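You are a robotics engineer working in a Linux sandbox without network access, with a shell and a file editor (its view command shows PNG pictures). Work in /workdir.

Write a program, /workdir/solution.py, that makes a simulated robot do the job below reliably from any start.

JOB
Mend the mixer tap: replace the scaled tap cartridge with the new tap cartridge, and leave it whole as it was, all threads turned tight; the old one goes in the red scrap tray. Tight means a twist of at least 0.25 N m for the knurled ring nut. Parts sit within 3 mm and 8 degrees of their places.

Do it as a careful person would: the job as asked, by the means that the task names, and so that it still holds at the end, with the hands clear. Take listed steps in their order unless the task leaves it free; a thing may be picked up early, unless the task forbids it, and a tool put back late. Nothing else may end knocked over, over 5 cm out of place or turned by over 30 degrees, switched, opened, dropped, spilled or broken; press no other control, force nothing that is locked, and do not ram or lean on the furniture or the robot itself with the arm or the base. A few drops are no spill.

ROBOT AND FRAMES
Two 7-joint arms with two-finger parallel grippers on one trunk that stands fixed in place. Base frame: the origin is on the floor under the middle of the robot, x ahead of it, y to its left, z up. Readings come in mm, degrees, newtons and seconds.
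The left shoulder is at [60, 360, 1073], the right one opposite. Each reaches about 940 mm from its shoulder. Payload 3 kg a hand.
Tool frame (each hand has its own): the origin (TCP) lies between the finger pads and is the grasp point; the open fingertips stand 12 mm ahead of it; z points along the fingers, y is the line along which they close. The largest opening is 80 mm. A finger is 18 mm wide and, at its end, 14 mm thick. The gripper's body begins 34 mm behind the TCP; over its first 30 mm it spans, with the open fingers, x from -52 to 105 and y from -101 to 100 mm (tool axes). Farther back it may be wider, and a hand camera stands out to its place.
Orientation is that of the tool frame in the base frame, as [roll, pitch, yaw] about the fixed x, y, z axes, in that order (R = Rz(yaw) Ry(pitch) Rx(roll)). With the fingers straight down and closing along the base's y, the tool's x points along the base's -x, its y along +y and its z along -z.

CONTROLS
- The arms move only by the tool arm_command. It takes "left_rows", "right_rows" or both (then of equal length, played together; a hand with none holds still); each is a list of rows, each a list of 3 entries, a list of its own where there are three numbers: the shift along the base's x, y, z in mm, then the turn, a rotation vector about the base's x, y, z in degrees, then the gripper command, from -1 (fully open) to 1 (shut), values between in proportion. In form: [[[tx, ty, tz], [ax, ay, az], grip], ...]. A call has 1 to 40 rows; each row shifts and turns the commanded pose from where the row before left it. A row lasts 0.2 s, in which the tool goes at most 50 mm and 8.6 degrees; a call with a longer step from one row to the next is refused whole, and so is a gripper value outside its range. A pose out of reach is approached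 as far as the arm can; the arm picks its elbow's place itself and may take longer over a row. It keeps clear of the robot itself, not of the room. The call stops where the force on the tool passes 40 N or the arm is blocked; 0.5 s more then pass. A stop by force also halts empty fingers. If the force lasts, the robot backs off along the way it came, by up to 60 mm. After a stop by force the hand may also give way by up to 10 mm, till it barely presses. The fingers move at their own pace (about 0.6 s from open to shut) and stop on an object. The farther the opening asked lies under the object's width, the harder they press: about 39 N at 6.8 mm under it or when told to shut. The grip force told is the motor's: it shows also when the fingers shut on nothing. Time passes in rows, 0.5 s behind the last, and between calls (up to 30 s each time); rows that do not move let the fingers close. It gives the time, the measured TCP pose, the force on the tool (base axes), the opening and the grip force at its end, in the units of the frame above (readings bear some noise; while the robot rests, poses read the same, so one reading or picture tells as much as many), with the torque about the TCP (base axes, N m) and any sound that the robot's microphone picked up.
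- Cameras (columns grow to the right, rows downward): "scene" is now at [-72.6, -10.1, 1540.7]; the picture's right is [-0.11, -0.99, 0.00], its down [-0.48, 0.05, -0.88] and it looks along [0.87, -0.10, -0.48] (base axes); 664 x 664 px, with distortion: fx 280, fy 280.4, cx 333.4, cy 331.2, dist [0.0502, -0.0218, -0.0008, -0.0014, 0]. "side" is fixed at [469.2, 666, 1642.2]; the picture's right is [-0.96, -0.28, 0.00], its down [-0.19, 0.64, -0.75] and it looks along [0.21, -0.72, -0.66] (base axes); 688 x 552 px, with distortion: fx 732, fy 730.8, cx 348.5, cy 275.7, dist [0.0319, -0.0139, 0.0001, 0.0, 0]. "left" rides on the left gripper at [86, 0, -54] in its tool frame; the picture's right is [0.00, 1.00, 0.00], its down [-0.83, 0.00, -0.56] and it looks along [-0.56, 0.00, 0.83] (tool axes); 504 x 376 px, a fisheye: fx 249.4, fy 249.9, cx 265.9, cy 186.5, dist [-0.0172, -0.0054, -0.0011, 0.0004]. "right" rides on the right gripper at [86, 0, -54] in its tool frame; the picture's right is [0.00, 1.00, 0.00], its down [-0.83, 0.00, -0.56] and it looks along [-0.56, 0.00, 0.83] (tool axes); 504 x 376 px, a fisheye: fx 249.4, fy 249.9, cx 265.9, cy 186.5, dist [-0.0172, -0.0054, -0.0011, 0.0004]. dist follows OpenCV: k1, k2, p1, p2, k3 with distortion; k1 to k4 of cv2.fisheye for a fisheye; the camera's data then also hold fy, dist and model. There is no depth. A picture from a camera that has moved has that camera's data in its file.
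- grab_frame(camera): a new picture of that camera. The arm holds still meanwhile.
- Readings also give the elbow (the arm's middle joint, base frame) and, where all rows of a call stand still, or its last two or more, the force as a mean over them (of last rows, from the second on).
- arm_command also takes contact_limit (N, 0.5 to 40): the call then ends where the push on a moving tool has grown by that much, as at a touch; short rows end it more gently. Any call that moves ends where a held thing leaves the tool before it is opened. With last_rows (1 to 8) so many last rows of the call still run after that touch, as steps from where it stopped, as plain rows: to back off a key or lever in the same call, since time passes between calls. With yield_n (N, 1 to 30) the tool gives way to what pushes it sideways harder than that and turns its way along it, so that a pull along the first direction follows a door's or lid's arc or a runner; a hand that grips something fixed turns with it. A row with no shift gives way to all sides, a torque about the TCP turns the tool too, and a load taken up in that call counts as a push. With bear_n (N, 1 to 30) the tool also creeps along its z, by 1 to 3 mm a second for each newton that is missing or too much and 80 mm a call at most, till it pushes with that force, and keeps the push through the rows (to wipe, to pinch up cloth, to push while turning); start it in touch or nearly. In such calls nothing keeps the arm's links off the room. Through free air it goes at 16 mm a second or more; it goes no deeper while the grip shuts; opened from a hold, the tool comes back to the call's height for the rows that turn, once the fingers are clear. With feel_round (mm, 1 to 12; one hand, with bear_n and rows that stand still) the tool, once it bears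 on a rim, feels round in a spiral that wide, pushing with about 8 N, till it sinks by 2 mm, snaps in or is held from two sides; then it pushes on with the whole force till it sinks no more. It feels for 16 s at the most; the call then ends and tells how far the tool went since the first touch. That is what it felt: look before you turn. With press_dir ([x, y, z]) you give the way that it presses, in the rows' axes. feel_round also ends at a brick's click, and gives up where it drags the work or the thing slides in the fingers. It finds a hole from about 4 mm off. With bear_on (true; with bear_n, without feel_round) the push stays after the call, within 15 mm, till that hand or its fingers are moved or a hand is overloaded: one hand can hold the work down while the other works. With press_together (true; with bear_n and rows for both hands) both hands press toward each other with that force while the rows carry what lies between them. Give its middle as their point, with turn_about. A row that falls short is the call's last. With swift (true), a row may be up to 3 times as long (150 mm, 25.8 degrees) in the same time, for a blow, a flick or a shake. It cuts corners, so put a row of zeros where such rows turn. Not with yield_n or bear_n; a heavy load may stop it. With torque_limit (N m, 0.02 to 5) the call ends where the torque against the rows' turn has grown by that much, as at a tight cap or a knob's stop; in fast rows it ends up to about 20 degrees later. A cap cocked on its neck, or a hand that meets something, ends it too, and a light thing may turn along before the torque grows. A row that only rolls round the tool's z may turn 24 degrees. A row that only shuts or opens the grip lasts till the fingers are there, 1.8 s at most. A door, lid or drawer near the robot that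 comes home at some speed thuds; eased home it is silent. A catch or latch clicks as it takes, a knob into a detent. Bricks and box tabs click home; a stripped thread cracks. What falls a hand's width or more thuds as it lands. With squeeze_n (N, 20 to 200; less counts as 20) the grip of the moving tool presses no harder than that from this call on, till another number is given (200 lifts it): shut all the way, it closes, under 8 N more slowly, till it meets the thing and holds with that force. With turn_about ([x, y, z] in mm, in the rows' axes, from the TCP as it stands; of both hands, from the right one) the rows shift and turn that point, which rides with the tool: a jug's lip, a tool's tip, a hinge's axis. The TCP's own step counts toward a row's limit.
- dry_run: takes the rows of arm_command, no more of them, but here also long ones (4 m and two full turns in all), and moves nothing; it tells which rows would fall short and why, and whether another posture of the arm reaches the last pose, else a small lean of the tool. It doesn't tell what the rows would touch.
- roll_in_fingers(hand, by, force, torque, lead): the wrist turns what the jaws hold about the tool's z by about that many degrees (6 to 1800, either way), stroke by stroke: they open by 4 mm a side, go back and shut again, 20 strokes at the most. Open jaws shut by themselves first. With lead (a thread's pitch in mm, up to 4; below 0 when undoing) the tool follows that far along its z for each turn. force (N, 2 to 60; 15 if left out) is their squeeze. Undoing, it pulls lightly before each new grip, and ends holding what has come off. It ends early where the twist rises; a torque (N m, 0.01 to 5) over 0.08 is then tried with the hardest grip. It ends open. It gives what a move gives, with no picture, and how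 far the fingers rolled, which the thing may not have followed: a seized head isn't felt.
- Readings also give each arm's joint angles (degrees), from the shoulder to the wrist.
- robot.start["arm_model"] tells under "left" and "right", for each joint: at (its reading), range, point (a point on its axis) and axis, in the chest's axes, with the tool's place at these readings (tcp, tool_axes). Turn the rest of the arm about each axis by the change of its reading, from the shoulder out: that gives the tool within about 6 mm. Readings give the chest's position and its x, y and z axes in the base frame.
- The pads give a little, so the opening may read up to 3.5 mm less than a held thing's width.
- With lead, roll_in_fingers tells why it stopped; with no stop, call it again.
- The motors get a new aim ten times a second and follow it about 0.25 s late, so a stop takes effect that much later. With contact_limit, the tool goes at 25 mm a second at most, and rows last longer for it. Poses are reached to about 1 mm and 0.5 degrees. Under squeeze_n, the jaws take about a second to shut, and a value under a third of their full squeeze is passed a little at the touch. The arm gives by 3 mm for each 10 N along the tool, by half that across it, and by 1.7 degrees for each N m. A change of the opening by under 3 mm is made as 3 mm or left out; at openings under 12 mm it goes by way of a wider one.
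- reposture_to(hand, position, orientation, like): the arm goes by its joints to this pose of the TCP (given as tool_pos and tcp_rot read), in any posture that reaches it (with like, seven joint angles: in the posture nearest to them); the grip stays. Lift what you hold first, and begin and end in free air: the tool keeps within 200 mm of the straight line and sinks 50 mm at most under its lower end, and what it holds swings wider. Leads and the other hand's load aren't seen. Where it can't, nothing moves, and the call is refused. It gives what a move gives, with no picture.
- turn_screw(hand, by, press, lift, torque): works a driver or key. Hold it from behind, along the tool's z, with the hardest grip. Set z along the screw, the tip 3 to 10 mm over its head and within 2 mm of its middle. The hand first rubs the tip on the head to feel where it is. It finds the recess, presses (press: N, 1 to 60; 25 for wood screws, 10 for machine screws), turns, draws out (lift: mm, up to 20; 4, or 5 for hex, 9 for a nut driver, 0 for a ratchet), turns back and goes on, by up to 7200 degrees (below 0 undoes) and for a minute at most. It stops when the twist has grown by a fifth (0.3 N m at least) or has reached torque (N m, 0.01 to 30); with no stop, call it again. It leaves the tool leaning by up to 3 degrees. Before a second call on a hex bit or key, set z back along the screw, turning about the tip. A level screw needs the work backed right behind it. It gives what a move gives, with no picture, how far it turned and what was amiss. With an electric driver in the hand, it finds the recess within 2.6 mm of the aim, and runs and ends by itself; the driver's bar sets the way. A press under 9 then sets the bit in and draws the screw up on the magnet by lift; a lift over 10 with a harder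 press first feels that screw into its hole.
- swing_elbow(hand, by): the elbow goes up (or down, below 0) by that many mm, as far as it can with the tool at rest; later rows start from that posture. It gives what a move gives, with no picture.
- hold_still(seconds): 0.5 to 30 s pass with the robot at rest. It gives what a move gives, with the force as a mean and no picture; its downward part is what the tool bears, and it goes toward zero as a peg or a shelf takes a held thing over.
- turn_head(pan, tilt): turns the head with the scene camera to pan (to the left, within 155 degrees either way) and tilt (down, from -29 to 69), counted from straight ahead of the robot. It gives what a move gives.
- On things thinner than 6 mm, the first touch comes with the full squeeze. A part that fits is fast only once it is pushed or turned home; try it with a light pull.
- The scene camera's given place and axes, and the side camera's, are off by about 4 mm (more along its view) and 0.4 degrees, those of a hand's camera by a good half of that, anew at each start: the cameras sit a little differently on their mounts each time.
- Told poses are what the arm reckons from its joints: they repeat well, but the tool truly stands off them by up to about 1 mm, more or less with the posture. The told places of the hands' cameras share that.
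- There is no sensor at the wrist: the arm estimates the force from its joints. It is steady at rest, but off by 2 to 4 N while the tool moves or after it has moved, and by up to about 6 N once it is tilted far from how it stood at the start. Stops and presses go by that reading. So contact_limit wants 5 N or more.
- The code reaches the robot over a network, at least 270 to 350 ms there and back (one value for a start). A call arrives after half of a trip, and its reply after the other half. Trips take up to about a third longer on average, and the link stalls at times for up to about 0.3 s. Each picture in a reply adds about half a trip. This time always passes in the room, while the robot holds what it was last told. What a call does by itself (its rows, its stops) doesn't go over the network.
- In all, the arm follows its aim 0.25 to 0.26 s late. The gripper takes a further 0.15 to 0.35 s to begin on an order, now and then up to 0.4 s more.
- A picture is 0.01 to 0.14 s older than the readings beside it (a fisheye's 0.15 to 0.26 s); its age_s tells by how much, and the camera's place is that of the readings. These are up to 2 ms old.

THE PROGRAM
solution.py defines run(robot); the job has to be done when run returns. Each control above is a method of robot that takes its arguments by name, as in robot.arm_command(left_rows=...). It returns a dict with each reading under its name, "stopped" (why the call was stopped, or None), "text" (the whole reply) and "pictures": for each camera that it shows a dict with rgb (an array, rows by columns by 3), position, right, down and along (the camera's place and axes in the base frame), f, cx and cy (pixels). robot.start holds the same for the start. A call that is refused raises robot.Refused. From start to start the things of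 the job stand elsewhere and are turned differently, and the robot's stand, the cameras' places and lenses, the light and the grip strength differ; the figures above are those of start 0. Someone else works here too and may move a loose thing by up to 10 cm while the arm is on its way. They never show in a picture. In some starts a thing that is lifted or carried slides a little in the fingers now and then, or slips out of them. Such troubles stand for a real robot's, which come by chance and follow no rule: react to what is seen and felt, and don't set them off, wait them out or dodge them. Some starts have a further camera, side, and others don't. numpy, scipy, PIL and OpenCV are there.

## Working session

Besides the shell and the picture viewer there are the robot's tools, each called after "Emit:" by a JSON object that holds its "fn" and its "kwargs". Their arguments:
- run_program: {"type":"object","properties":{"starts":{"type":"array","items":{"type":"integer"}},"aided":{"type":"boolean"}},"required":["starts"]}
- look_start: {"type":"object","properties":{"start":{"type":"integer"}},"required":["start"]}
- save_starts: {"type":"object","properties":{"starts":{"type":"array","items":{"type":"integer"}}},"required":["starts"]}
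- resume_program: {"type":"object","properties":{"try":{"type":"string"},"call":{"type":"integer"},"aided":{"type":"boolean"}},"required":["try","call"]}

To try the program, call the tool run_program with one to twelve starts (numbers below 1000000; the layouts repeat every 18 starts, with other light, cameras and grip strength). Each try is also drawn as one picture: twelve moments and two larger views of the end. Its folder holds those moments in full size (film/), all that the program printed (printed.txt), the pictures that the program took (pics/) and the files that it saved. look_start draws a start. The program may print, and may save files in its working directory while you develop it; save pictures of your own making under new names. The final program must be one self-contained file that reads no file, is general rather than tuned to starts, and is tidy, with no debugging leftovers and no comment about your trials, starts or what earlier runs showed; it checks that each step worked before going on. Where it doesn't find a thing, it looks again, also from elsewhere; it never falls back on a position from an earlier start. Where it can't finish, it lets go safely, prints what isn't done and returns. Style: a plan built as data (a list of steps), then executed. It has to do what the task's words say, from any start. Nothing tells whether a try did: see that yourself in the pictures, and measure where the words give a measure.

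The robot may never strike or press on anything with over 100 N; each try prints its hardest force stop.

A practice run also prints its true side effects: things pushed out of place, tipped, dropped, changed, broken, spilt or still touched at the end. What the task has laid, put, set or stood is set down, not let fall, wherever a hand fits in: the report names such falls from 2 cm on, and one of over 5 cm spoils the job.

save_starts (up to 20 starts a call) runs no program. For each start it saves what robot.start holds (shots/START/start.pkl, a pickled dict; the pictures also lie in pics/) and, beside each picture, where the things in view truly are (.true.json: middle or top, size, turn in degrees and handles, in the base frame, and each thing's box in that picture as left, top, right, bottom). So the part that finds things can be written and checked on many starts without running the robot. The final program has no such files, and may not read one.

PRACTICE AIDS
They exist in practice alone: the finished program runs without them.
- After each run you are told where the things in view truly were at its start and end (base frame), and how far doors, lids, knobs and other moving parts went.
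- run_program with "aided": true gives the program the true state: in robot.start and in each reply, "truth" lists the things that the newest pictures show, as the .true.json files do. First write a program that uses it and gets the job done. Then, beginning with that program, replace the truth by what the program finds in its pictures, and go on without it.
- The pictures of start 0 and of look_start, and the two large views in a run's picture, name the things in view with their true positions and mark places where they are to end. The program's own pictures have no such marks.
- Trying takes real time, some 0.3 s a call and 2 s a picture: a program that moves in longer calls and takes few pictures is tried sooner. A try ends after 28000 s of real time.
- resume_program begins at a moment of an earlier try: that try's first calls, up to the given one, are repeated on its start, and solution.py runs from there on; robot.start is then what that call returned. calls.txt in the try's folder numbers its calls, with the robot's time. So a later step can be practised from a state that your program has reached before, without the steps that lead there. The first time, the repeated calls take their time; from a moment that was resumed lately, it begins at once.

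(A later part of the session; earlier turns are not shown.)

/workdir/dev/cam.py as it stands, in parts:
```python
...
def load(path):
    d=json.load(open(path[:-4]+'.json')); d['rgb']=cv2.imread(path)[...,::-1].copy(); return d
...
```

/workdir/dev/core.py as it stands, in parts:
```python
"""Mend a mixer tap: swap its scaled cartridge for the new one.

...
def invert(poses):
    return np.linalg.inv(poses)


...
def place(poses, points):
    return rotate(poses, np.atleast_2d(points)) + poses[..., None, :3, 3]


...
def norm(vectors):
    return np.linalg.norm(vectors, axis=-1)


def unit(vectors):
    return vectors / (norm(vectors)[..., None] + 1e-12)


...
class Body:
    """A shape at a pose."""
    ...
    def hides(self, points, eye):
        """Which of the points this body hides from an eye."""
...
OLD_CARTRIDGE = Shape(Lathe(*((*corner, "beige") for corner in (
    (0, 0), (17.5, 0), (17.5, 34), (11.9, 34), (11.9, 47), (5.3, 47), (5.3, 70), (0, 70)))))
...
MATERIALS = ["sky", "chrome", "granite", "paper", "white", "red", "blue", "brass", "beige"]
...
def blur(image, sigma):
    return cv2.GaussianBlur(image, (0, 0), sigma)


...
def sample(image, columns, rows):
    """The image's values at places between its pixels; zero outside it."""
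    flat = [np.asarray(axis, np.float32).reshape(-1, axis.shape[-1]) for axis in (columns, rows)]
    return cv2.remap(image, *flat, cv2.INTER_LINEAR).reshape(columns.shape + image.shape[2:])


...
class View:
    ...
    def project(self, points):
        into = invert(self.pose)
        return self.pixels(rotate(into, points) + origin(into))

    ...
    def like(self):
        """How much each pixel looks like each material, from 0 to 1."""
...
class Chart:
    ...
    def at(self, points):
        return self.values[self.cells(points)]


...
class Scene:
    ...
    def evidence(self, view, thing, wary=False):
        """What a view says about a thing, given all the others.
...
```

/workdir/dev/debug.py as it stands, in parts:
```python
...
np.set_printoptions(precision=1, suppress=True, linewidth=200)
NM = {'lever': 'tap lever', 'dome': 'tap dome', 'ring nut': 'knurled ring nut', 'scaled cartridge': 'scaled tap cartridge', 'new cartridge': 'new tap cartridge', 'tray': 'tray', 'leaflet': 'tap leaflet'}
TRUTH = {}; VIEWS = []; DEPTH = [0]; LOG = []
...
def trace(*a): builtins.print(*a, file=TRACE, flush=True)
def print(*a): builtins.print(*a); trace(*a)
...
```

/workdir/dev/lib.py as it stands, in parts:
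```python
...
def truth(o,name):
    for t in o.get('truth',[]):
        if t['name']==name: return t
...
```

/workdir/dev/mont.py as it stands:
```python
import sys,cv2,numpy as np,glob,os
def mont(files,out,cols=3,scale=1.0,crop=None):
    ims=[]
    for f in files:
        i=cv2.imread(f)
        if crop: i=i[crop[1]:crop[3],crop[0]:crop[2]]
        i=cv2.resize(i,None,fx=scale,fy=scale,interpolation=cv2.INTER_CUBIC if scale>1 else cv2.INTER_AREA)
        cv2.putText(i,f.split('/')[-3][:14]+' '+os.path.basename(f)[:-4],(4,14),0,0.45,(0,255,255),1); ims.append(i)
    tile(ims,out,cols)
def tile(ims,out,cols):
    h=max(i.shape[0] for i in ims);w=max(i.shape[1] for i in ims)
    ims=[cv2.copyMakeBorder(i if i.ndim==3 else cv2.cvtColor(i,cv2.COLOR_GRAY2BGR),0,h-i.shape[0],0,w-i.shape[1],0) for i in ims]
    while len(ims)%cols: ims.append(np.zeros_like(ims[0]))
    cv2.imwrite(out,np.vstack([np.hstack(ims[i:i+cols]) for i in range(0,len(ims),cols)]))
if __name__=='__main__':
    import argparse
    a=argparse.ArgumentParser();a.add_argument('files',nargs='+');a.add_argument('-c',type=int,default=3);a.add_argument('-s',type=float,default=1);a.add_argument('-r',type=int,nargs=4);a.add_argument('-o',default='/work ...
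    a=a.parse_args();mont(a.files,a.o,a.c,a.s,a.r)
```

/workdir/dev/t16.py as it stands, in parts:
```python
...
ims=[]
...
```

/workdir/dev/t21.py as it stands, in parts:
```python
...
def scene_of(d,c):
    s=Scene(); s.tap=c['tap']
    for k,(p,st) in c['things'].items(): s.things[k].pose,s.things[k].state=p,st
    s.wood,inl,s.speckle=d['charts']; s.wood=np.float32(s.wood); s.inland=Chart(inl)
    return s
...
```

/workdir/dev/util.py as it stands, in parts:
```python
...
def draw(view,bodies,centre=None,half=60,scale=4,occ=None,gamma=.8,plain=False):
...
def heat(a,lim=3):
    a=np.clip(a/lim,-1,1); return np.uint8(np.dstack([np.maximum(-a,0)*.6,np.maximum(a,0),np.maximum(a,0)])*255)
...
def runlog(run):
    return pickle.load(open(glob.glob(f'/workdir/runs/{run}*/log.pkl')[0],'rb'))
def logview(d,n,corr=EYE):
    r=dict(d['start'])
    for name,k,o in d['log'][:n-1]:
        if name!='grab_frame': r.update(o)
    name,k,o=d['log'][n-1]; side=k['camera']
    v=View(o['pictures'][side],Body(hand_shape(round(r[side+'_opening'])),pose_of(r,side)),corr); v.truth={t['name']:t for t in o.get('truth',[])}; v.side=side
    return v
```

```bash
cd /workdir/dev; cat src/20_vision.py; cat util.py | head -50; sed -n 1,22p t21.py
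```

```text
# ---------------------------------------------------------------------------------------------
# Pictures, and fitting shapes to them
# ---------------------------------------------------------------------------------------------

# Colours as blobs (log red/green, log blue/green, spread), counted from the worktop's wood.
GREY = (-0.17, 0.24)
COLOURS = {
    "wood": [(0.0, 0.0, 0.04), (-0.035, 0.06, 0.028)],
    "grey": [(*GREY, 0.05), (-0.12, 0.17, 0.035), (-0.30, 0.27, 0.07), (-0.38, 0.29, 0.04)],
    "red": [(0.9, 0.17, 0.17), (0.55, 0.15, 0.12), (1.2, 0.17, 0.17)],
    "blue": [(-0.55, 0.77, 0.16), (-0.33, 0.56, 0.09), (-0.82, 0.87, 0.16)],
    "brass": [(0.0, -0.48, 0.13), (-0.03, -0.25, 0.06), (0.15, -0.75, 0.16)],
    "beige": [(-0.115, 0.03, 0.035), (-0.14, 0.12, 0.03)],
}
# "sky" is chrome that mirrors what is above it; "chrome" may mirror the worktop as well.
MATERIALS = ["sky", "chrome", "granite", "paper", "white", "red", "blue", "brass", "beige"]
EDGE_LAYER = len(MATERIALS)
DOUBT = 0.05


def blur(image, sigma):
    return cv2.GaussianBlur(image, (0, 0), sigma)


def disc(width):
    return cv2.getStructuringElement(cv2.MORPH_ELLIPSE, (width, width))


def ramp(values, low, high):
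    return np.clip((values - low) / (high - low), 0, 1)


def sample(image, columns, rows):
    """The image's values at places between its pixels; zero outside it."""
    flat = [np.asarray(axis, np.float32).reshape(-1, axis.shape[-1]) for axis in (columns, rows)]
    return cv2.remap(image, *flat, cv2.INTER_LINEAR).reshape(columns.shape + image.shape[2:])


def whiten(image, sigma):
    """The image's detail at one scale, with even contrast."""
    detail = blur(image, sigma) - blur(image, 3 * sigma)
    return detail / np.sqrt(blur(detail ** 2, 5 * sigma) + 0.03 ** 2)


class View:
    """A hand camera's picture, with the camera's pose and the hand that shows in it."""

    def __init__(self, picture, hand, correction=EYE):
        self.rgb = np.asarray(picture["rgb"], np.float32)
        self.lens = picture["f"], picture["fy"], picture["cx"], picture["cy"]
        self.distortion = picture["dist"]
        self.told = pose_from(picture["position"], [picture[axis] for axis in ("right", "down", "along")])
        self.pose = self.told @ correction
        self.hand = hand
        self.lit = cv2.erode(np.uint8(blur(self.rgb.max(-1), 1.5) > 9), np.ones((5, 5), np.uint8)) > 0
        self.light = np.log(self.rgb.mean(-1) + 8)

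    @property
    def eye(self):
        return origin(self.pose)

    def bend(self, angle):
        """How far from the middle of the picture the fisheye puts a ray."""
        k1, k2, k3, k4 = self.distortion
        square = angle * angle
        return angle * (1 + square * (k1 + square * (k2 + square * (k3 + square * k4))))

    def pixels(self, points):
        """Columns and rows of points given in the camera's frame."""
        x, y, z = (points[..., axis].astype(np.float32) for axis in range(3))
        off_axis = np.sqrt(x * x + y * y) + 1e-6
        scale = self.bend(np.minimum(np.arctan2(off_axis, z), 1.6)) / off_axis
        fx, fy, cx, cy = self.lens
        return fx * scale * x + cx, fy * scale * y + cy

    def project(self, points):
        into = invert(self.pose)
        return self.pixels(rotate(into, points) + origin(into))

    def ground(self, height):
        """Where each pixel's ray meets a level plane."""
        fx, fy, cx, cy = self.lens
        rows, columns = np.indices(self.light.shape)
        x, y = (columns - cx) / fx, (rows - cy) / fy
        radius = np.hypot(x, y) + 1e-9
        angles = np.linspace(0, 1.6, 200)
        angle = np.interp(radius, self.bend(angles), angles)
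        scale = np.sin(angle) / radius
        rays = rotate(self.pose, np.stack([x * scale, y * scale, np.cos(angle)], -1))
        return self.eye + rays * ((height - self.eye[2]) / np.minimum(rays[..., 2:], -1e-3))

    def like(self):
        """How much each pixel looks like each material, from 0 to 1."""
        logs = np.log(blur(self.rgb, 0.8) + 8)
        chroma = logs[..., [0, 2]] - logs[..., [1]]
        counts = np.histogram2d(*chroma[self.lit].T, 200, [(-1, 1)] * 2)[0]
        counts = blur(counts, 2)
        both = counts * np.roll(counts, np.round(np.multiply(GREY, -100)).astype(int), (0, 1)) ** 0.5
        wood = (np.array(np.unravel_index(both.argmax(), both.shape)) + 0.5) / 100 - 1
        is_wood = self.lit & (norm(chroma - wood) < 0.06)
        chroma -= np.median(chroma[is_wood], axis=0)
        brightness = logs[..., 1] - np.median(logs[..., 1][is_wood])
        noise = (1.2 * np.exp(-logs[..., 1])) ** 2
        like = {name: np.max([np.exp(-((chroma[..., 0] - red) ** 2 + (chroma[..., 1] - blue) ** 2)
                                     / (2 * (spread ** 2 + noise))) for red, blue, spread in blobs], 0)
                for name, blobs in COLOURS.items()}
        clipped, glare = ramp(self.rgb[..., 0], 244, 253), ramp(self.rgb.min(-1), 215, 235)
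        wood, grey = np.maximum(like["wood"], clipped - glare), np.maximum(like["grey"], glare)
        speckle = blur(np.minimum(np.abs(self.light - blur(self.light, 2.5)), 0.15), 3.0)
        like.update(
            wood=wood, grey=grey, sky=np.maximum(grey, 0.1), chrome=np.maximum(grey, wood),
            granite=grey * ramp(speckle, 0.035, 0.07) * ramp(blur(brightness, 4), 0.2, -0.1),
            paper=grey * ramp(blur(brightness, 2), -0.7, -0.1),
            white=grey * ramp(brightness, -1.2, -0.5), beige=np.maximum(like["beige"], 0.3 * grey + 0.2 * wood))
        return like

    def edge_layers(self):
        """The strength of edges, times the cosine and the sine of twice their normal's angle."""
        logs = np.log(blur(self.rgb, 0.7) + 12)
        mean = logs.mean(-1, keepdims=True)
        channels = np.dstack([mean, 2 * (logs - mean)])
        gx, gy = (cv2.Sobel(channels, cv2.CV_32F, dx, 1 - dx, scale=1 / 8) for dx in (1, 0))
        xx, yy, xy = (gx * gx).sum(-1), (gy * gy).sum(-1), (gx * gy).sum(-1)
        scale = self.lit / np.sqrt((xx + yy + 1e-9) * (blur(xx + yy, 3.5) + 0.035 ** 2))
        return [(xx - yy) * scale, 2 * xy * scale]

    def footprints(self, body):
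        """Yields each material of a body with the pixels that it may cover."""
        points = place(body.pose, body.shape.points)
        sizes = self.lens[0] * (0.72 * body.shape.step + 1.5) / norm(points - self.eye) + 1
        discs = np.stack([*self.project(points), sizes], -1).round().astype(int)
        for material in set(body.shape.materials):
            mask = np.zeros(self.light.shape, np.uint8)
            for column, row, size in discs[body.shape.materials == material].tolist():
                cv2.circle(mask, (column, row), size, 1, -1)
            yield material, mask


class Evidence:
    """For each pixel of a view, how much better each material explains it than what is known."""

    def __init__(self, view, known=(), beyond=0.0, granite=1.0, paper=1.0):
        self.view, self.occluders = view, [view.hand, *known]
        like = view.like
        usual = dict(like, granite=like["grey"] * granite, paper=paper, hand=1)
        masks = [footprint for body in self.occluders for footprint in view.footprints(body)]
        explained = np.maximum(like["wood"], beyond)
        for material, mask in masks:
            if material == "red":
                explained *= 1 - cv2.erode(mask, np.ones((25, 25), np.uint8))
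        for material, mask in masks:
            explained = np.maximum(explained, mask * usual[material])
        layers = [np.log((like[name] + DOUBT) / (explained + DOUBT)) * view.lit for name in MATERIALS]
        self.layers = np.float32(layers + view.edge_layers())
        self.blurred = {}

    def lookup(self, layer, columns, rows, sigma):
        """The values of the layers, blurred by sigma pixels."""
        sigma = round(2 ** (round(2 * np.log2(max(sigma, 0.4))) / 2), 2)
        if sigma not in self.blurred:
            layers = np.stack([blur(image, sigma) for image in self.layers])
            layers[EDGE_LAYER:] *= np.hypot(1, sigma / 1.5) ** 0.7
            layers[:, [0, -1]] = 0
            self.blurred[sigma] = layers.reshape(-1, layers.shape[-1])
        height = self.layers.shape[1]
        return sample(self.blurred[sigma], columns, np.clip(rows, 0, height - 1) + height * layer)


class Template:
    """The patches and edges of a body that a view should show, to score poses close to the body's."""

    def __init__(self, body, evidence, thinning=1, occluders=None):
        self.evidence, view, shape = evidence, evidence.view, body.shape
        eye = place(invert(body.pose), view.eye)[0]
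        facing = (shape.areas * unit(eye - shape.points)).sum(-1)
        patches = np.flatnonzero(facing > 0)[::thinning]
        points, pieces = (column[::thinning] for column in shape.edges(eye))
        world = place(body.pose, np.concatenate([shape.points[patches], points]))
        seen = np.ones(len(world), bool)
        for other in [body, *(evidence.occluders if occluders is None else occluders)]:
            seen[seen] = ~other.hides(world[seen], view.eye)
        patches, in_sight = patches[seen[:len(patches)]], seen[len(patches):]
        points, pieces = points[in_sight], pieces[in_sight]

        normals, rays = unit(shape.areas[patches]), unit(eye - shape.points[patches])
        mirrored = rotate(body.pose, 2 * (normals * rays).sum(-1, keepdims=True) * normals - rays)
        materials = shape.materials[patches]
        materials = np.where((materials == "chrome") & (mirrored[:, 2] > 0.1), "sky", materials)
        areas = (facing * shape.rarity)[patches] * thinning / 100

        ends = [np.array(view.project(place(body.pose, points + side * pieces))) for side in (-0.5, 0.5)]
        twice = 2 * np.arctan2(*(ends[1] - ends[0])[::-1])
        lengths = norm(np.cross(pieces, unit(eye - points))) * thinning / 10

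        self.points = np.concatenate([shape.points[patches], points, points])
        self.layer = np.float32([MATERIALS.index(name) for name in materials]
                                + [EDGE_LAYER] * len(points) + [EDGE_LAYER + 1] * len(points))
        self.weights = np.concatenate([areas, -lengths * np.cos(twice), -lengths * np.sin(twice)])
        self.outline = lengths.sum()
        self.ideal = 2 * areas[materials != "chrome"].sum() + 0.8 * self.outline
        self.middle, self.range = shape.middle, norm(eye - shape.middle)
        self.pixels_per_mm = view.lens[0] / self.range

    def score(self, poses, sigma, camera=None, first_layer=0):
        """How well each pose matches, with the picture blurred by sigma mm."""
        if not len(self.points):
            return np.zeros(len(poses))
        view = self.evidence.view
        poses = invert(view.pose if camera is None else camera) @ poses
        columns, rows = view.pixels(place(poses, self.points))
        values = self.evidence.lookup(self.layer, columns, rows, sigma * self.pixels_per_mm)
        nearness = self.range / norm(place(poses, self.middle)[:, 0])
        return (values @ (self.weights * (self.layer >= first_layer)) - 0.2 * self.outline) * nearness ** 2


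def maximise(score, spread, rounds=10, count=120):
    """The parameters near zero that score best, by sampling with a shrinking spread."""
    random = np.random.default_rng(0)
    spread = np.asarray(spread, float)
    free = spread > 0
    mean, covariance = np.zeros(free.sum()), np.diag(spread[free] ** 2)
    weights = np.log(count // 6 + 1) - np.log(np.arange(1, count // 6 + 1))
    weights /= weights.sum()
    trials = np.zeros((count, len(spread)))
    for _ in range(rounds):
        steps = random.standard_normal((count, len(mean))) @ np.linalg.cholesky(covariance).T
        steps[0] = 0
        trials[:, free] = mean + steps
        best = steps[np.argsort(-score(trials))[:len(weights)]]
        mean = mean + weights @ best
        covariance = 0.3 * covariance + 0.7 * (best.T * weights) @ best
    trials[0, free] = mean
    return trials[0]


@dataclass
class Fit:
    """A body as found in pictures; the quality is its score as a share of a clear sighting's."""
    body: Body
    score: float
    quality: float


def rate(body, evidences, sigma=0.6):
    templates = [Template(body, evidence) for evidence in evidences]
    score, edges, ideal, outline = np.sum(
        [(template.score(body.pose[None], sigma)[0], template.score(body.pose[None], sigma, None, EDGE_LAYER)[0],
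          template.ideal, template.outline) for template in templates], axis=0)
    return Fit(body, score, min(score / (ideal + 5), edges / (0.55 * outline + 1)))


def refine(body, evidences, spread, sigmas=(1.5, 0.6), axes=EYE, stiffness=0.0):
    """Fits a body's pose.

    The spread tells how far it may be off: three shifts and three turns along the axes, and its
    spin about its own axis. The stiffness is the price of using all of that.
    """
    spread = np.asarray(spread, float)
    pivot = moved_to(axes, body.middle)

    def poses(steps):
        change = pivot @ shift(*steps.T[:3]) @ turn(*steps.T[3:6]) @ invert(pivot)
        return change @ body.pose @ turn(z=steps.T[6])

    def score(trials):
        steps = found + trials
        price = stiffness * ((steps / (spread + 1e-9)) ** 2).sum(-1)
        return sum(template.score(poses(steps), sigma) for template in templates) - price

    found = np.zeros(7)
    for stage, sigma in enumerate(sigmas):
        thinning = 1 if sigma < 0.4 * body.shape.step else 3
        templates = [Template(Body(body.shape, poses(found)), evidence, thinning) for evidence in evidences]
        found = found + maximise(score, spread * 0.4 ** stage, rounds=4 + np.count_nonzero(spread))
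    return rate(Body(body.shape, poses(found)), evidences, sigmas[-1])


def calibrate(evidences, bodies):
    """Fits the camera's mounting error and the tap's pose to several views of the tap.

    Outlines pin the tap down, and the slab's speckle has to lie alike in all the views.
    Returns the camera's correction and the tap's pose.
    """
    spread = np.array([2.5, 2.5, 2.5, 0.25, 0.25, 0.25, 5, 5, 1.5])
    views, tap = [evidence.view for evidence in evidences], bodies[0].pose
    mounts = [invert(tap) @ body.pose for body in bodies]
    x, y = grid(np.arange(-80, 165, 3.5), np.arange(-68, 70, 3.5))
    specks = np.stack([x, y, 0 * x + SLAB_TOP], -1)

    def unpack(steps):
        return shift(*steps.T[:3]) @ turn(*steps.T[3:6]), tap @ shift(*steps.T[6:8]) @ turn(z=steps.T[8])

    def score(trials):
        steps = found + trials
        corrections, taps = unpack(steps)
        cameras = [view.told @ corrections for view in views]
        outlines = sum(template.score(taps @ mount, sigma, camera)
                       for camera, row in zip(cameras, templates) for template, mount in zip(row, mounts))
        looks = [sample(speckle, *view.pixels(place(invert(camera) @ taps, specks))) * seen
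                 for view, camera, speckle, seen in zip(views, cameras, speckles, in_sight)]
        agreement = sum((one * other).sum(-1) for one, other in itertools.combinations(looks, 2))
        return outlines + agreement / 12 - 3 * ((steps / spread) ** 2).sum(-1)

    found = np.zeros(len(spread))
    for stage, sigma in enumerate((3.0, 1.5, 0.7)):
        correction, pose = unpack(found)
        placed = [Body(body.shape, pose @ mount) for body, mount in zip(bodies, mounts)]
        for view in views:
            view.pose = view.told @ correction
        templates = [[Template(body, evidence, 2, [evidence.view.hand, *placed]) for body in placed]
                     for evidence in evidences]
        speckles = [whiten(view.light, sigma * row[0].pixels_per_mm) for view, row in zip(views, templates)]
        in_sight = [~np.any([body.hides(place(pose, specks), view.eye) for body in [view.hand, *placed]], 0)
                    for view in views]
        found = found + maximise(score, spread * 0.6 * 0.4 ** stage, rounds=16, count=100)
    correction, pose = unpack(found)
    for view in views:
        view.pose = view.told @ correction
    return correction, pose

import pickle,glob,json,os,sys,time
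from core import *
from mont import tile
np.set_printoptions(precision=2,suppress=True,linewidth=170)
def poseof(p,R):
    T=np.eye(4);T[:3,:3]=R;T[:3,3]=p;return T
def data(run):
    return pickle.load(open(glob.glob(f'/workdir/runs/{run}*/data.pkl')[0],'rb'))
def draw(view,bodies,centre=None,half=60,scale=4,occ=None,gamma=.8,plain=False):
    h,w=view.rgb.shape[:2]
    if centre is None: l,t,r,b=0,0,w,h
    else:
        u,v=view.project(np.asarray(centre,float)); l,t=int(u)-half,int(v)-half; r,b=l+2*half,t+2*half
    M=np.array([[scale,0,-l*scale+(scale-1)/2],[0,scale,-t*scale+(scale-1)/2]],float)
    im=cv2.warpAffine(np.clip(255*(view.rgb[...,::-1]/255)**gamma,0,255).astype(np.uint8),M,(int((r-l)*scale),int((b-t)*scale)),flags=cv2.INTER_CUBIC)
    if plain: return im
    for B in bodies:
        p,_=B.shape.edges(place(invert(B.pose),view.eye)[0]); p=place(B.pose,p)
        ok=np.ones(len(p),bool)
        for O in (bodies if occ is None else occ): ok&=~O.hides(p,view.eye)
        if not ok.any(): continue
        u,v=view.project(p[ok])
        for x,y in zip(u,v): cv2.circle(im,(int(round((x*M[0,0]+M[0,2])*8)),int(round((y*M[1,1]+M[1,2])*8))),8 if scale>1.5 else 4,(0,255,0),-1,cv2.LINE_AA,3)
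    return im
def viewof(e,corr=EYE): return View(e['pic'],Body(hand_shape(round(e['w'])),poseof(e['p'],e['R'])),corr)
def tr(e,n): return next((t for t in e['truth'] if t['name']==n),None)
def heat(a,lim=3):
    a=np.clip(a/lim,-1,1); return np.uint8(np.dstack([np.maximum(-a,0)*.6,np.maximum(a,0),np.maximum(a,0)])*255)
RUNS=['016_start1','016_start3','016_start4','016_start5','016_start6','016_start7']
class Fake:
    def __init__(s,n): s.start=pickle.load(open(f'/workdir/shots/{n}/start.pkl','rb'))
def shot_truth(n):
    out={}
    for f in glob.glob(f'/workdir/shots/{n}/pics/*.true.json'):
        for t in json.load(open(f))['things']: out[t['name']]=t
    return out
SHOTS=sorted(int(x) for x in os.listdir('/workdir/shots') if x.isdigit())
def pose_of(o,side):
    p=shift(*o[side+'_tool_pos']); p[:3,:3]=Rotation.from_euler('xyz',o[side+'_tcp_rot'],True).as_matrix(); return p
def runlog(run):
    return pickle.load(open(glob.glob(f'/workdir/runs/{run}*/log.pkl')[0],'rb'))
def logview(d,n,corr=EYE):
    r=dict(d['start'])
    for name,k,o in d['log'][:n-1]:
        if name!='grab_frame': r.update(o)
    name,k,o=d['log'][n-1]; side=k['camera']
    v=View(o['pictures'][side],Body(hand_shape(round(r[side+'_opening'])),pose_of(r,side)),corr); v.truth={t['name']:t for t in o.get('truth',[])}; v.side=side
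    return v
# scores of the four spins of the new cartridge in logged close views
from util import *
def scene_of(d,c):
    s=Scene(); s.tap=c['tap']
    for k,(p,st) in c['things'].items(): s.things[k].pose,s.things[k].state=p,st
    s.wood,inl,s.speckle=d['charts']; s.wood=np.float32(s.wood); s.inland=Chart(inl)
    return s
if __name__=='__main__':
  for run in sys.argv[1:]:
    d=runlog(run); k=0
    for c in d['cases']:
        if c['thing']!='new cartridge' or c['kind'] not in('confirm','inspect') or not c['n']: continue
        k+=1
        if k>6: break
        s=scene_of(d,c); v=logview(d,c['n'],c['corr']); t=v.truth.get('new tap cartridge')
        if not t or t.get('tilt',0)>5: continue
        th=s.things['new cartridge']; ev=[s.evidence(v,th)]
        P=shift(*t['centre'])@turn(z=t['yaw']+180)@shift(z=-35)
        az=wrap(heading(place(invert(P),v.eye)[0])-90)
        f=[refine(Body(th.shape,P@turn(z=a)),ev,freedom(th,P,4,8),(2.5,1.2,.6),stiffness=.5) for a in (0,90,180,270)]
        print(run,c['kind'],c['n'],c['side'][0],'key az %4.0f range %.0f'%(az,norm(v.eye-origin(P))),np.array([x.score for x in f]).round(1),'q %.2f'%f[0].quality,'err %.1f'%difference(Thing(th.shape,P,'',''),f[0].body.pose)[1] if 0 else turn_between(P,f[0].body.pose)[2].round(1))
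```

```bash
cd /workdir/dev; cat > t28.py <<'E'
from t21 import *
d=runlog('025_start23'); ims=[]; ims2=[]
for n in (95,100,105,110,128,139):
    c=next(c for c in d['cases'] if c['n']==n); s=scene_of(d,c); v=logview(d,n,c['corr']); t=v.truth['scaled tap cartridge']; th=s.things['scaled cartridge']
    ims.append(draw(v,[],t['centre'],half=70,scale=2.2,plain=True))
    ev=s.evidence(v,th); w=copy=type('V',(),{})(); w.rgb=heat(ev.layers[MATERIALS.index('beige')])[...,::-1].astype(float); w.project=v.project
    ims2.append(draw(w,[],t['centre'],half=70,scale=2.2,plain=True))
cv2.imwrite('m.png',np.vstack([np.hstack(ims[:3]),np.hstack(ims2[:3]),np.hstack(ims[3:]),np.hstack(ims2[3:])]))
E
rm -f m.png; python3 t28.py
```

```text
(no output)
```

View /workdir/dev/m.png

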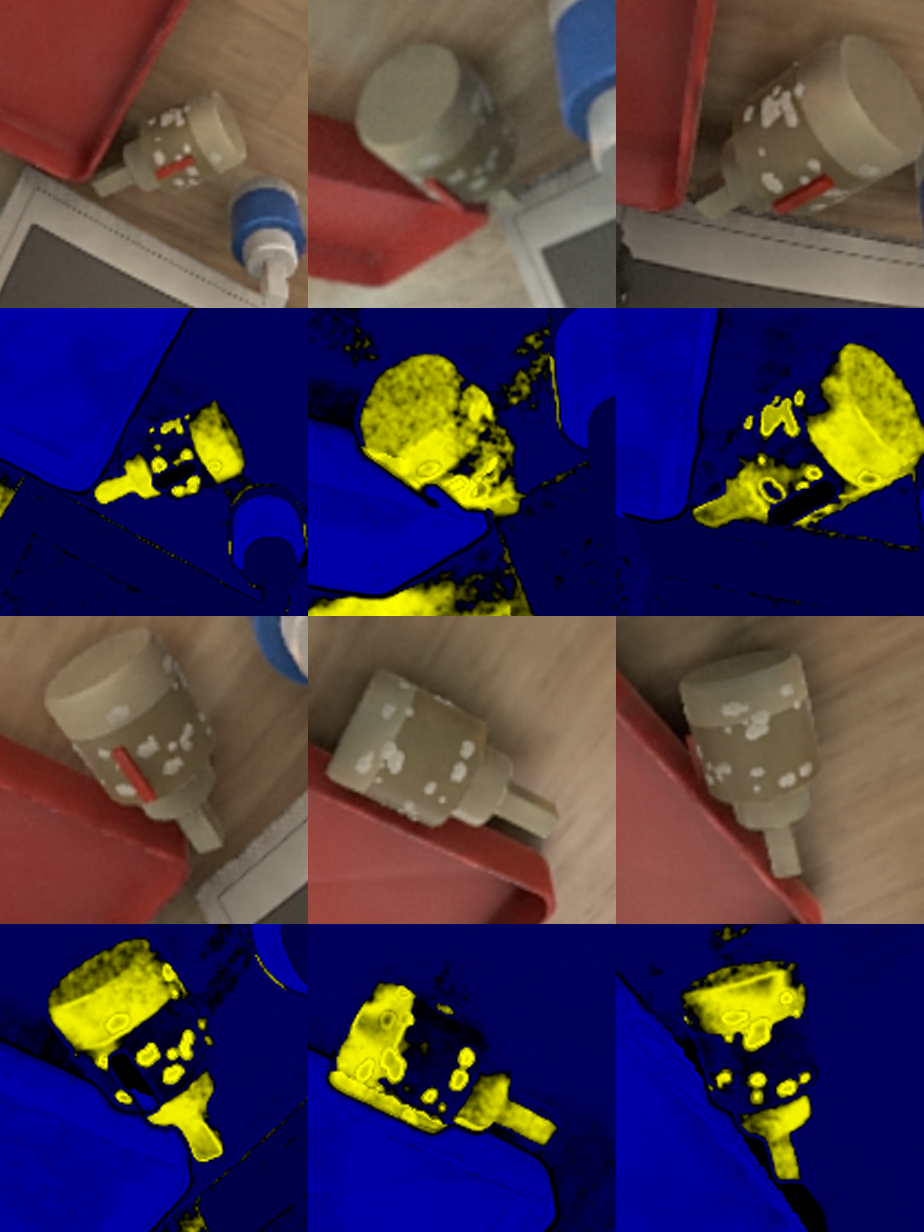

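```bash
cd /workdir/dev; cat > t29.py <<'E'
from t21 import *
def chroma_of(v):
    logs=np.log(blur(v.rgb,.8)+8); ch=logs[...,[0,2]]-logs[...,[1]]; w=v.lit&(v.like['wood']>.6)&(v.rgb[...,0]<240)
    return ch-np.median(ch[w],axis=0), logs[...,1]-np.median(logs[...,1][w]), ch[w].std(0)
for run in sorted(glob.glob('/workdir/runs/02[345]*')):
    d=runlog(os.path.basename(run)+'/../'+os.path.basename(run)) if 0 else pickle.load(open(run+'/log.pkl','rb')); k=0; out=[]
    for c in d['cases']:
        if c['thing']!='scaled cartridge' or c['kind'] not in('confirm','inspect'): continue
        v=logview(d,c['n'],c['corr']); t=v.truth.get('scaled tap cartridge'); P=c['things']['scaled cartridge'][0]; B=Body(OLD_CARTRIDGE,P)
        if not t or norm(B.middle-t['centre'])>5: continue
        ch,br,sd=chroma_of(v); row=[]
        for lo,hi in((2,8),(14,30),(50,68)):
            S=OLD_CARTRIDGE; m=(S.points[:,2]>lo)&(S.points[:,2]<hi)&((unit(S.areas)*unit(place(invert(P),v.eye)-S.points)).sum(-1)>.35)
            p=place(P,S.points[m]); p=p[~v.hand.hides(p,v.eye)]
            if len(p)<5: row+=[np.nan]*3; continue
            u,w=v.project(p[None]); row+=[*np.median(sample(ch,u,w)[0],axis=0),np.median(sample(br,u,w))]
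        out.append(row); k+=1
        if k>3: break
    if out: print(os.path.basename(run),len(out),'tilt',t['tilt'],np.nanmedian(out,axis=0))
E
python3 t29.py 2>&1 | grep -v -i warn
```

```text
  if out: print(os.path.basename(run),len(out),'tilt',t['tilt'],np.nanmedian(out,axis=0))
023_start0 1 tilt 0 [ 0.52  0.07 -1.19  0.33 -0.1  -1.14 -0.02 -0.01 -0.45]
023_start1 1 tilt 0 [-0.03  0.08 -0.35 -0.   -0.02 -0.41 -0.12  0.07  0.15]
023_start12 1 tilt 0 [  nan   nan   nan  0.23 -0.1  -1.01 -0.09 -0.01 -0.41]
023_start13 1 tilt 0 [-0.04  0.05 -0.79 -0.05 -0.06 -0.34 -0.12  0.07  0.23]
023_start16 1 tilt 0 [ 0.07  0.05 -0.9  -0.03 -0.06 -0.52 -0.11  0.06  0.17]
023_start17 1 tilt 0 [  nan   nan   nan  0.38 -0.07 -1.12 -0.06  0.02 -0.36]
023_start4 1 tilt 0 [  nan   nan   nan   nan   nan   nan -0.11  0.01 -0.42]
023_start6 1 tilt 0 [ 0.12  0.03 -0.71  0.09 -0.06 -0.68 -0.11  0.03 -0.14]
023_start7 1 tilt 0 [ 0.06  0.07 -0.5   0.06 -0.02 -0.49 -0.09  0.03  0.01]
023_start8 1 tilt 0 [ 0.09  0.06 -0.4   0.   -0.07 -0.3  -0.1   0.04  0.23]
023_start9 1 tilt 0 [ 0.21  0.06 -0.66  0.05 -0.08 -0.56 -0.1   0.05  0.17]
024_start10 1 tilt 0 [ 0.66  0.06 -1.22  0.33 -0.12 -1.09 -0.03 -0.03 -0.36]
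024_start14 1 tilt 0 [ 0.26  0.05 -0.83  0.07 -0.03 -0.47 -0.04  0.01 -0.44]
024_start15 1 tilt 0 [ 0.53  0.07 -1.13  0.29 -0.09 -1.   -0.03 -0.01 -0.27]
024_start2 1 tilt 0 [  nan   nan   nan   nan   nan   nan -0.12  0.06  0.28]
024_start3 1 tilt 0 [ 0.03  0.05 -0.27  0.04 -0.03 -0.27 -0.09  0.04  0.26]
024_start4 1 tilt 0 [  nan   nan   nan   nan   nan   nan -0.1   0.   -0.44]
025_start19 1 tilt 0 [-0.02  0.05 -0.38  0.   -0.03 -0.32 -0.09  0.03  0.29]
025_start20 1 tilt 0 [  nan   nan   nan   nan   nan   nan -0.12  0.05  0.31]
025_start21 1 tilt 0 [-0.02  0.04 -0.14  0.03 -0.08 -0.27 -0.11  0.03  0.34]
025_start23 4 tilt 90 [-0.1   0.03  0.11 -0.05 -0.03 -0.37 -0.09  0.04 -0.45]
025_start24 1 tilt 0 [-0.    0.04 -0.31  0.   -0.05 -0.26 -0.1   0.03  0.11]
025_start34 1 tilt 0 [ 0.07  0.04 -0.72 -0.01 -0.07 -0.4  -0.1   0.04  0.05]
```

```bash
cd /workdir/dev; cat > at.sh <<'E'
#!/bin/bash
# at.sh run call before after
grep -v "> locate\|> inspect\|> recover\|> fetch\|> carry\|> rearr\|> confirm" /workdir/runs/$1*/trace.txt | grep -m${M:-1} -B$3 -A$4 -- "$2" | sed -E 's/^ +//; s/np\.float64//g; s/array//g; s/contact_limit/cl/; s/STOP the force on the tool.*/STOPF/; s/ +/ /g; s/Tz [-0-9.]+ //' | cut -c1-${W:-160}
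E
chmod +x at.sh; ./at.sh 025_start19 "#233 " 16 8; echo; ./at.sh 025_start21 "did not get hold" 8 9
```

```text
#221 t590 l n2 [726.5, -19.6, 966.0] yaw -135.2 tilt 19.9 F [-1.8, 0.6, 0.5] w 50.8 
#222 t593 l n11 {'cl': 6} [727.5, -19.4, 935.2] yaw -135.2 tilt 19.9 F [-2.6, 0.6, 0.7] w 50.8 
#223 t594 l n1 [727.7, -19.3, 933.1] yaw -134.8 tilt 19.8 F [-1.6, 1.3, 0.3] w 78.0 
#224 t596 l n3 [716.9, -30.1, 975.2] yaw -134.8 tilt 19.8 F [-2.1, 0.9, -0.7] w 78.0 
refine q 1.12 s 67 [ 0.2 -0.2 0. ] [0. 0. 0.]
< confirm None dome [727.4 -19.5 928.1] tilt 0 yaw 179.8 | TRUE#225 [727.0, -19.0, 927.0] tilt 0 yaw -83.0 loose
> pick dome:loose
#226 t599 l n11 [727.2, -19.6, 982.2] yaw -90.2 tilt 0.3 F [-0.2, 0.2, 1.8] w 78.0 
refine q 1.15 s 63 [0. 1.2 0. ] [0. 0. 0.]
< confirm None dome [727.4 -19.5 928.1] tilt 0 yaw 179.8 | TRUE#227 [727.0, -19.0, 927.0] tilt 0 yaw -83.0 loose
#228 t603 l n12 {'cl': 8} [727.5, -19.8, 934.8] yaw -90.2 tilt 0.1 F [-0.8, 1.7, 1.5] w 78.0 
#229 t604 l n2 [727.5, -20.0, 934.9] yaw -90.2 tilt 0.1 F [-0.7, 1.5, 1.5] w 78.0 
#230 t606 l n2 [727.5, -18.5, 936.3] yaw -90.2 tilt 0.1 F [-0.6, 0.7, 1.0] w 78.0 
#231 t607 l n2 [727.3, -20.0, 936.1] yaw -90.2 tilt 0.4 F [-0.4, 0.8, 0.1] w 78.0 
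#232 t609 l n1 [727.3, -20.0, 936.2] yaw -90.2 tilt 0.4 F [-0.4, 0.8, 0.2] w 50.8 
> offer dome:held
#233 t613 l n21 [745.6, 123.6, 1126.0] yaw -14.6 tilt 0.1 F [-1.5, 2.2, -0.9] w 0.0 STOP the held thing left the tool; the comman ['heard: thud']
setback: the dome slipped
#235 t619 l n10 [749.0, 150.0, 1138.6] yaw 30.1 tilt 0.2 F [-1.6, 0.3, 0.5] w 80.0 
#237 t624 l n18 [748.9, 149.7, 1138.1] yaw -75.1 tilt 0.2 F [-0.8, 0.3, 0.4] w 80.0 
fit flat q 0.17 s 5 dome [744. 147.9 961.1] tilt 0 yaw -180.0 | TRUE#238 [655.0, -31.0, 927.0] tilt 180 yaw 117.0
fit flat q 0.34 s 60 dome [657.3 -25.9 928.1] tilt 180 yaw -180.0 | TRUE#238 [655.0, -31.0, 927.0] tilt 180 yaw 117.0
fit flat q 0.19 s 13 dome [780.4 263.6 969.3] tilt 90 yaw -87.3 | TRUE#238 [655.0, -31.0, 927.0] tilt 180 yaw 117.0
fit lean q 0.39 s 52 dome [662.8 0.3 952.2] tilt 168 yaw -108.3 | TRUE#238 [655.0, -31.0, 927.0] tilt 180 yaw 117.0
fit lean q 0.37 s 14 dome [ 759.6 144.4 1017.7] tilt 141 yaw -126.2 | TRUE#238 [655.0, -31.0, 927.0] tilt 180 yaw 117.0

#90 t260 swing_elbow {'hand': 'left', 'by': 19.794416199194984} [581.0, 4.0, 995.9] [-9.5, 16.8, 41.0, 120.1, 43.9, 33.7, -94.2] t: 260.3
refine q 0.84 s 75 [-0.4 -6. 0. ] [-0. -0. 3.]
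< confirm None new cartridge [580.4 -30.8 945.6] tilt 0 yaw -85.2 | TRUE#91 [580.0, -25.0, 945.0] tilt 0 yaw -76.0 loose
#92 t262 l n2 [579.7, -1.1, 995.7] yaw -85.6 tilt 40.1 F [0.4, -0.2, -0.3] w 49.9 
#93 t266 l n12 {'cl': 8} [580.5, -31.0, 960.9] yaw -84.7 tilt 40.0 F [1.5, 0.7, 2.0] w 49.9 
#94 t267 l n2 [580.4, -31.1, 961.0] yaw -85.2 tilt 40.1 F [1.6, 0.4, 1.5] w 49.9 
#95 t268 l n2 [581.6, -31.0, 960.9] yaw -85.2 tilt 40.0 F [1.4, 0.3, 1.5] w 49.9 
#96 t270 l n1 [581.6, -31.1, 961.0] yaw -85.2 tilt 40.0 F [1.6, 0.4, 1.4] w 0.0 
setback: the jaws did not get hold of the new cartridge
#97 t271 l n3 [579.7, -2.0, 995.1] yaw -85.2 tilt 40.0 F [1.0, -0.6, 0.6] w 0.0 
#98 t274 l n11 [580.1, -30.8, 1021.0] yaw -59.8 tilt 0.3 F [0.7, -2.0, 0.4] w 79.5 
#100 t280 l n18 [580.1, -31.1, 1020.5] yaw -164.9 tilt 0.6 F [1.0, -1.8, -1.0] w 79.5 
fit flat q 0.83 s 118 new cartridge [578.8 0.4 945.6] tilt 0 yaw -85.2 | TRUE#101 [578.0, 0.0, 945.0] tilt 0 yaw -85.0
fit flat q 0.82 s 118 new cartridge [578.8 0.5 945.6] tilt 0 yaw -90.5 | TRUE#101 [578.0, 0.0, 945.0] tilt 0 yaw -85.0
fit lean q 0.84 s 119 new cartridge [578.8 0.4 946.7] tilt 1 yaw -81.0 | TRUE#101 [578.0, 0.0, 945.0] tilt 0 yaw -85.0
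< inspect True new cartridge [578.8 0.4 945.6] tilt 0 yaw -85.2 | TRUE#101 [578.0, 0.0, 945.0] tilt 0 yaw -85.0 loose
> pick new cartridge:loose
#102 t291 l n24 [580.1, 1.0, 1006.2] yaw -10.4 tilt 0.3 F [0.5, -0.7, 0.5] w 49.6 
```

```bash
cd /workdir/dev; ./at.sh 025_start24 "did not get hold of the new" 7 0;./at.sh 025_start34 "did not get hold of the new" 7 0; echo; ./at.sh 025_start24 "did not get hold of the ring" 14 14; echo; ./at.sh 025_start23 "passed its limit" 9 14
```

```text
#89 t258 l n10 [640.9, -70.3, 995.6] yaw -125.0 tilt 40.0 F [-2.1, -2.8, 0.5] w 49.9 
refine q 1.10 s 58 [-0. 0.3 0. ] [ 0. 0. -3.1]
< confirm None new cartridge [656.8 -48.3 945.3] tilt 0 yaw -8.6 | TRUE#90 [657.0, -48.0, 945.0] tilt 0 yaw -9.0 loose
#91 t260 l n2 [638.8, -70.4, 994.9] yaw -129.2 tilt 40.1 F [-2.1, -2.5, 0.4] w 49.9 
#92 t263 l n12 {'cl': 8} [657.2, -47.3, 961.9] yaw -128.7 tilt 39.9 F [-1.9, -3.5, 0.1] w 49.9 
#93 t264 l n2 [657.0, -47.6, 960.5] yaw -128.4 tilt 40.1 F [-2.0, -3.3, -0.2] w 49.9 
#94 t266 l n1 [657.0, -47.7, 960.9] yaw -128.3 tilt 40.1 F [-2.1, -3.3, -0.3] w 0.0 
setback: the jaws did not get hold of the new cartridge
#89 t247 l n21 [752.2, 40.4, 996.1] yaw -10.6 tilt 39.9 F [0.6, -0.5, 0.4] w 49.6 
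refine q 1.08 s 88 [ 3.3 -0.1 0. ] [-0. -0. 1.9]
< confirm None new cartridge [784.7 34.8 945.9] tilt 0 yaw 81.1 | TRUE#90 [782.0, 35.0, 945.0] tilt 0 yaw 82.0 loose
#91 t248 l n2 [755.5, 39.4, 995.7] yaw -9.2 tilt 39.8 F [-1.2, -0.7, -0.1] w 49.6 
#92 t252 l n12 {'cl': 8} [784.4, 35.6, 960.5] yaw -8.9 tilt 40.2 F [0.4, 0.2, 0.5] w 49.6 
#93 t253 l n2 [783.7, 34.6, 961.0] yaw -8.7 tilt 40.2 F [0.4, -1.5, 0.8] w 49.6 
#94 t255 l n1 [783.8, 34.4, 961.1] yaw -9.1 tilt 39.8 F [-2.0, -1.9, -1.2] w 0.0 
setback: the jaws did not get hold of the new cartridge

> gauge new cartridge:on the tap
#113 t312 l n5 [698.1, 98.9, 1106.0] yaw -0.2 tilt 0.3 F [-0.8, -1.5, 0.2] w 36.5 
#114 t314 l n1 [698.2, 98.9, 1106.0] yaw -0.2 tilt 0.3 F [-0.8, -1.5, 0.2] w 0.0 
#115 t316 l n8 {'cl': 6} [697.5, 99.4, 1088.0] yaw -0.2 tilt 0.1 F [-1.1, -2.4, 0.8] w 0.0 STOPF
#116 t319 l n8 {'bear_n': 25} [697.3, 99.4, 1087.9] yaw -0.2 tilt 0.6 F [-4.9, -0.3, 25.3] w 0.0 
#117 t320 l n3 [697.7, 99.8, 1117.6] yaw -0.2 tilt 0.4 F [-1.8, -2.7, 0.2] w 0.0 
< gauge -0.3999999999998636 new cartridge [ 696.7 99.4 1041.3] tilt 0 yaw -90.2 | TRUE#106 [696.0, 100.0, 1121.0] tilt 0 yaw -90.0 on the tap
screw the ring nut tight
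plan_move 189 grips 49 spots 0.3s ('left', 'w', 47.0, 'grasp', ([ 0. , 0. , 16.5]), 'picktilt 40', ([669. , -71.1, 937. ]), 'tilt 35', 'stance', 1, 'cost 153')
> pick ring nut:loose
#118 t326 l n18 [782.2, 383.5, 961.9] yaw -90.0 tilt 40.2 F [-0.1, -2.1, 0.6] w 73.4 
refine q 1.37 s 74 [ 0.4 -0.2 0. ] [0. 0. 0.]
< confirm None ring nut [782.7 412.1 920.8] tilt 0 yaw -45.0 | TRUE#119 [783.0, 412.0, 921.0] tilt 0 yaw -11.0 loose
#120 t330 l n12 {'cl': 8} [784.7, 406.0, 937.1] yaw -89.6 tilt 39.8 F [-0.9, -2.8, -0.4] w 73.4 STOP the arm was blocked; the commanded pose ['the left forearm 
setback: the jaws did not get hold of the ring nut
#121 t334 l n11 [782.8, 411.7, 1018.0] yaw -75.4 tilt 0.1 F [-0.7, -1.9, 0.5] w 79.9 ['the left forearm leant on something, up to 10 N']
#123 t339 l n20 [782.8, 411.5, 1018.1] yaw 45.3 tilt 0.1 F [-2.4, -1.8, -0.9] w 79.9 
fit flat q 1.25 s 151 ring nut [782.9 411.8 920.8] tilt 0 yaw -180.0 | TRUE#124 [783.0, 412.0, 921.0] tilt 0 yaw -11.0
< inspect True ring nut [782.9 411.8 920.8] tilt 0 yaw -180.0 | TRUE#124 [783.0, 412.0, 921.0] tilt 0 yaw -11.0 loose
> pick ring nut:loose
#125 t347 l n23 [782.9, 411.7, 972.7] yaw -105.1 tilt 0.3 F [-0.7, -2.7, 0.5] w 73.0 
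refine q 1.22 s 78 [-0.3 -0.4 0. ] [0. 0. 0.]
< confirm None ring nut [782.9 411.8 920.8] tilt 0 yaw -180.0 | TRUE#126 [783.0, 412.0, 921.0] tilt 0 yaw -11.0 loose
#127 t351 l n12 {'cl': 8} [783.3, 411.5, 926.1] yaw -105.0 tilt 0.2 F [-1.0, -1.2, -0.3] w 73.0 
#128 t353 l n1 [783.2, 411.6, 926.0] yaw -105.0 tilt 0.2 F [-0.8, -1.2, -0.2] w 47.3 
> offer ring nut:held
#129 t359 l n26 [697.2, 99.4, 1101.6] yaw -15.2 tilt 0.1 F [0.0, -0.2, -0.9] w 47.3 
> check_hold ring nut:held
refine q 0.88 s 52 [ 0.1 0. -0.3] [0.2 0.6 0. ]

plan_move 482 grips 67 spots 0.9s ('left', 'w', 51.5, 'grasp', ([ 0., 0., 25.]), 'picktilt 35', ([ 630.7, -130. , 941.6]), 'tilt 40', 'stance', 1, 'cost 54')
> pick dome:loose
#314 t906 l n20 [763.0, 331.0, 972.5] yaw -90.7 tilt 35.2 F [-0.5, 1.6, 0.5] w 77.1 
refine q 0.96 s 32 [0.4 0.8 0. ] [0. 0. 0.]
< confirm None dome [763.4 304.2 927.6] tilt 0 yaw -90.1 | TRUE#315 [764.0, 304.0, 927.0] tilt 0 yaw -90.0 loose
#316 t910 l n12 {'cl': 8} [763.0, 304.3, 935.8] yaw -89.8 tilt 34.6 F [-1.0, 1.9, 1.7] w 77.1 
#317 t912 l n1 [763.1, 304.4, 935.6] yaw -89.8 tilt 34.6 F [-1.0, 2.0, 1.6] w 51.3 
#318 t920 l n36 [629.8, -129.6, 971.3] yaw -164.9 tilt 40.0 F [2.8, 2.1, 1.1] w 51.3 
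#319 t923 l n11 {'cl': 6} [631.5, -129.8, 941.9] yaw -165.3 tilt 40.1 F [1.6, 3.4, 5.0] w 51.3 
#320 t926 l n1 [631.6, -129.8, 941.9] yaw -165.3 tilt 40.0 F [2.0, 1.2, 1.7] w 77.1 STOPF
setback: the left arm was stopped in row 1 (left hand): the force on the tool passed its limit at 40 N (the readings are from after the stop); the commanded pos
plan_move 244 grips 67 spots 0.7s ('left', 'w', 51.5, 'grasp', ([ 0., 0., 25.]), 'picktilt 30', ([655.7, 572.7, 939.5]), 'tilt 35', 'stance', 0, 'cost 72')
> pick dome:loose
#321 t929 l n7 [608.9, -136.2, 980.4] yaw -165.2 tilt 30.2 F [2.1, 1.8, 2.0] w 77.1 
refine q 0.65 s 38 [-26.8 -11.2 0. ] [-0. -0. 1.7]
setback: the dome is not where it was
plan_move 298 grips 67 spots 0.6s ('left', 'w', 51.5, 'grasp', ([ 0., 0., 25.]), 'picktilt 30', ([655.7, 572.7, 939.5]), 'tilt 35', 'stance', 0, 'cost 72')
> pick dome:loose
#323 t933 l n5 [583.8, -147.1, 980.9] yaw -163.1 tilt 30.2 F [2.7, 1.5, 1.3] w 77.1 
refine q 0.25 s 30 [-2.1 0.2 0. ] [0. 0. 0.]
setback: the dome is not where it was
#325 t940 l n27 [611.4, -137.8, 1014.7] yaw 14.9 tilt 0.3 F [-0.4, -1.1, 0.8] w 80.0 
#327 t945 l n19 [613.6, -138.8, 1014.9] yaw -104.8 tilt 0.3 F [-0.6, -1.5, 0.6] w 80.0 
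fit flat q 0.95 s 146 dome [ 612.8 -138.8 927.6] tilt 180 yaw -180.0 | TRUE#315 [764.0, 304.0, 927.0] tilt 0 yaw -90.0
```

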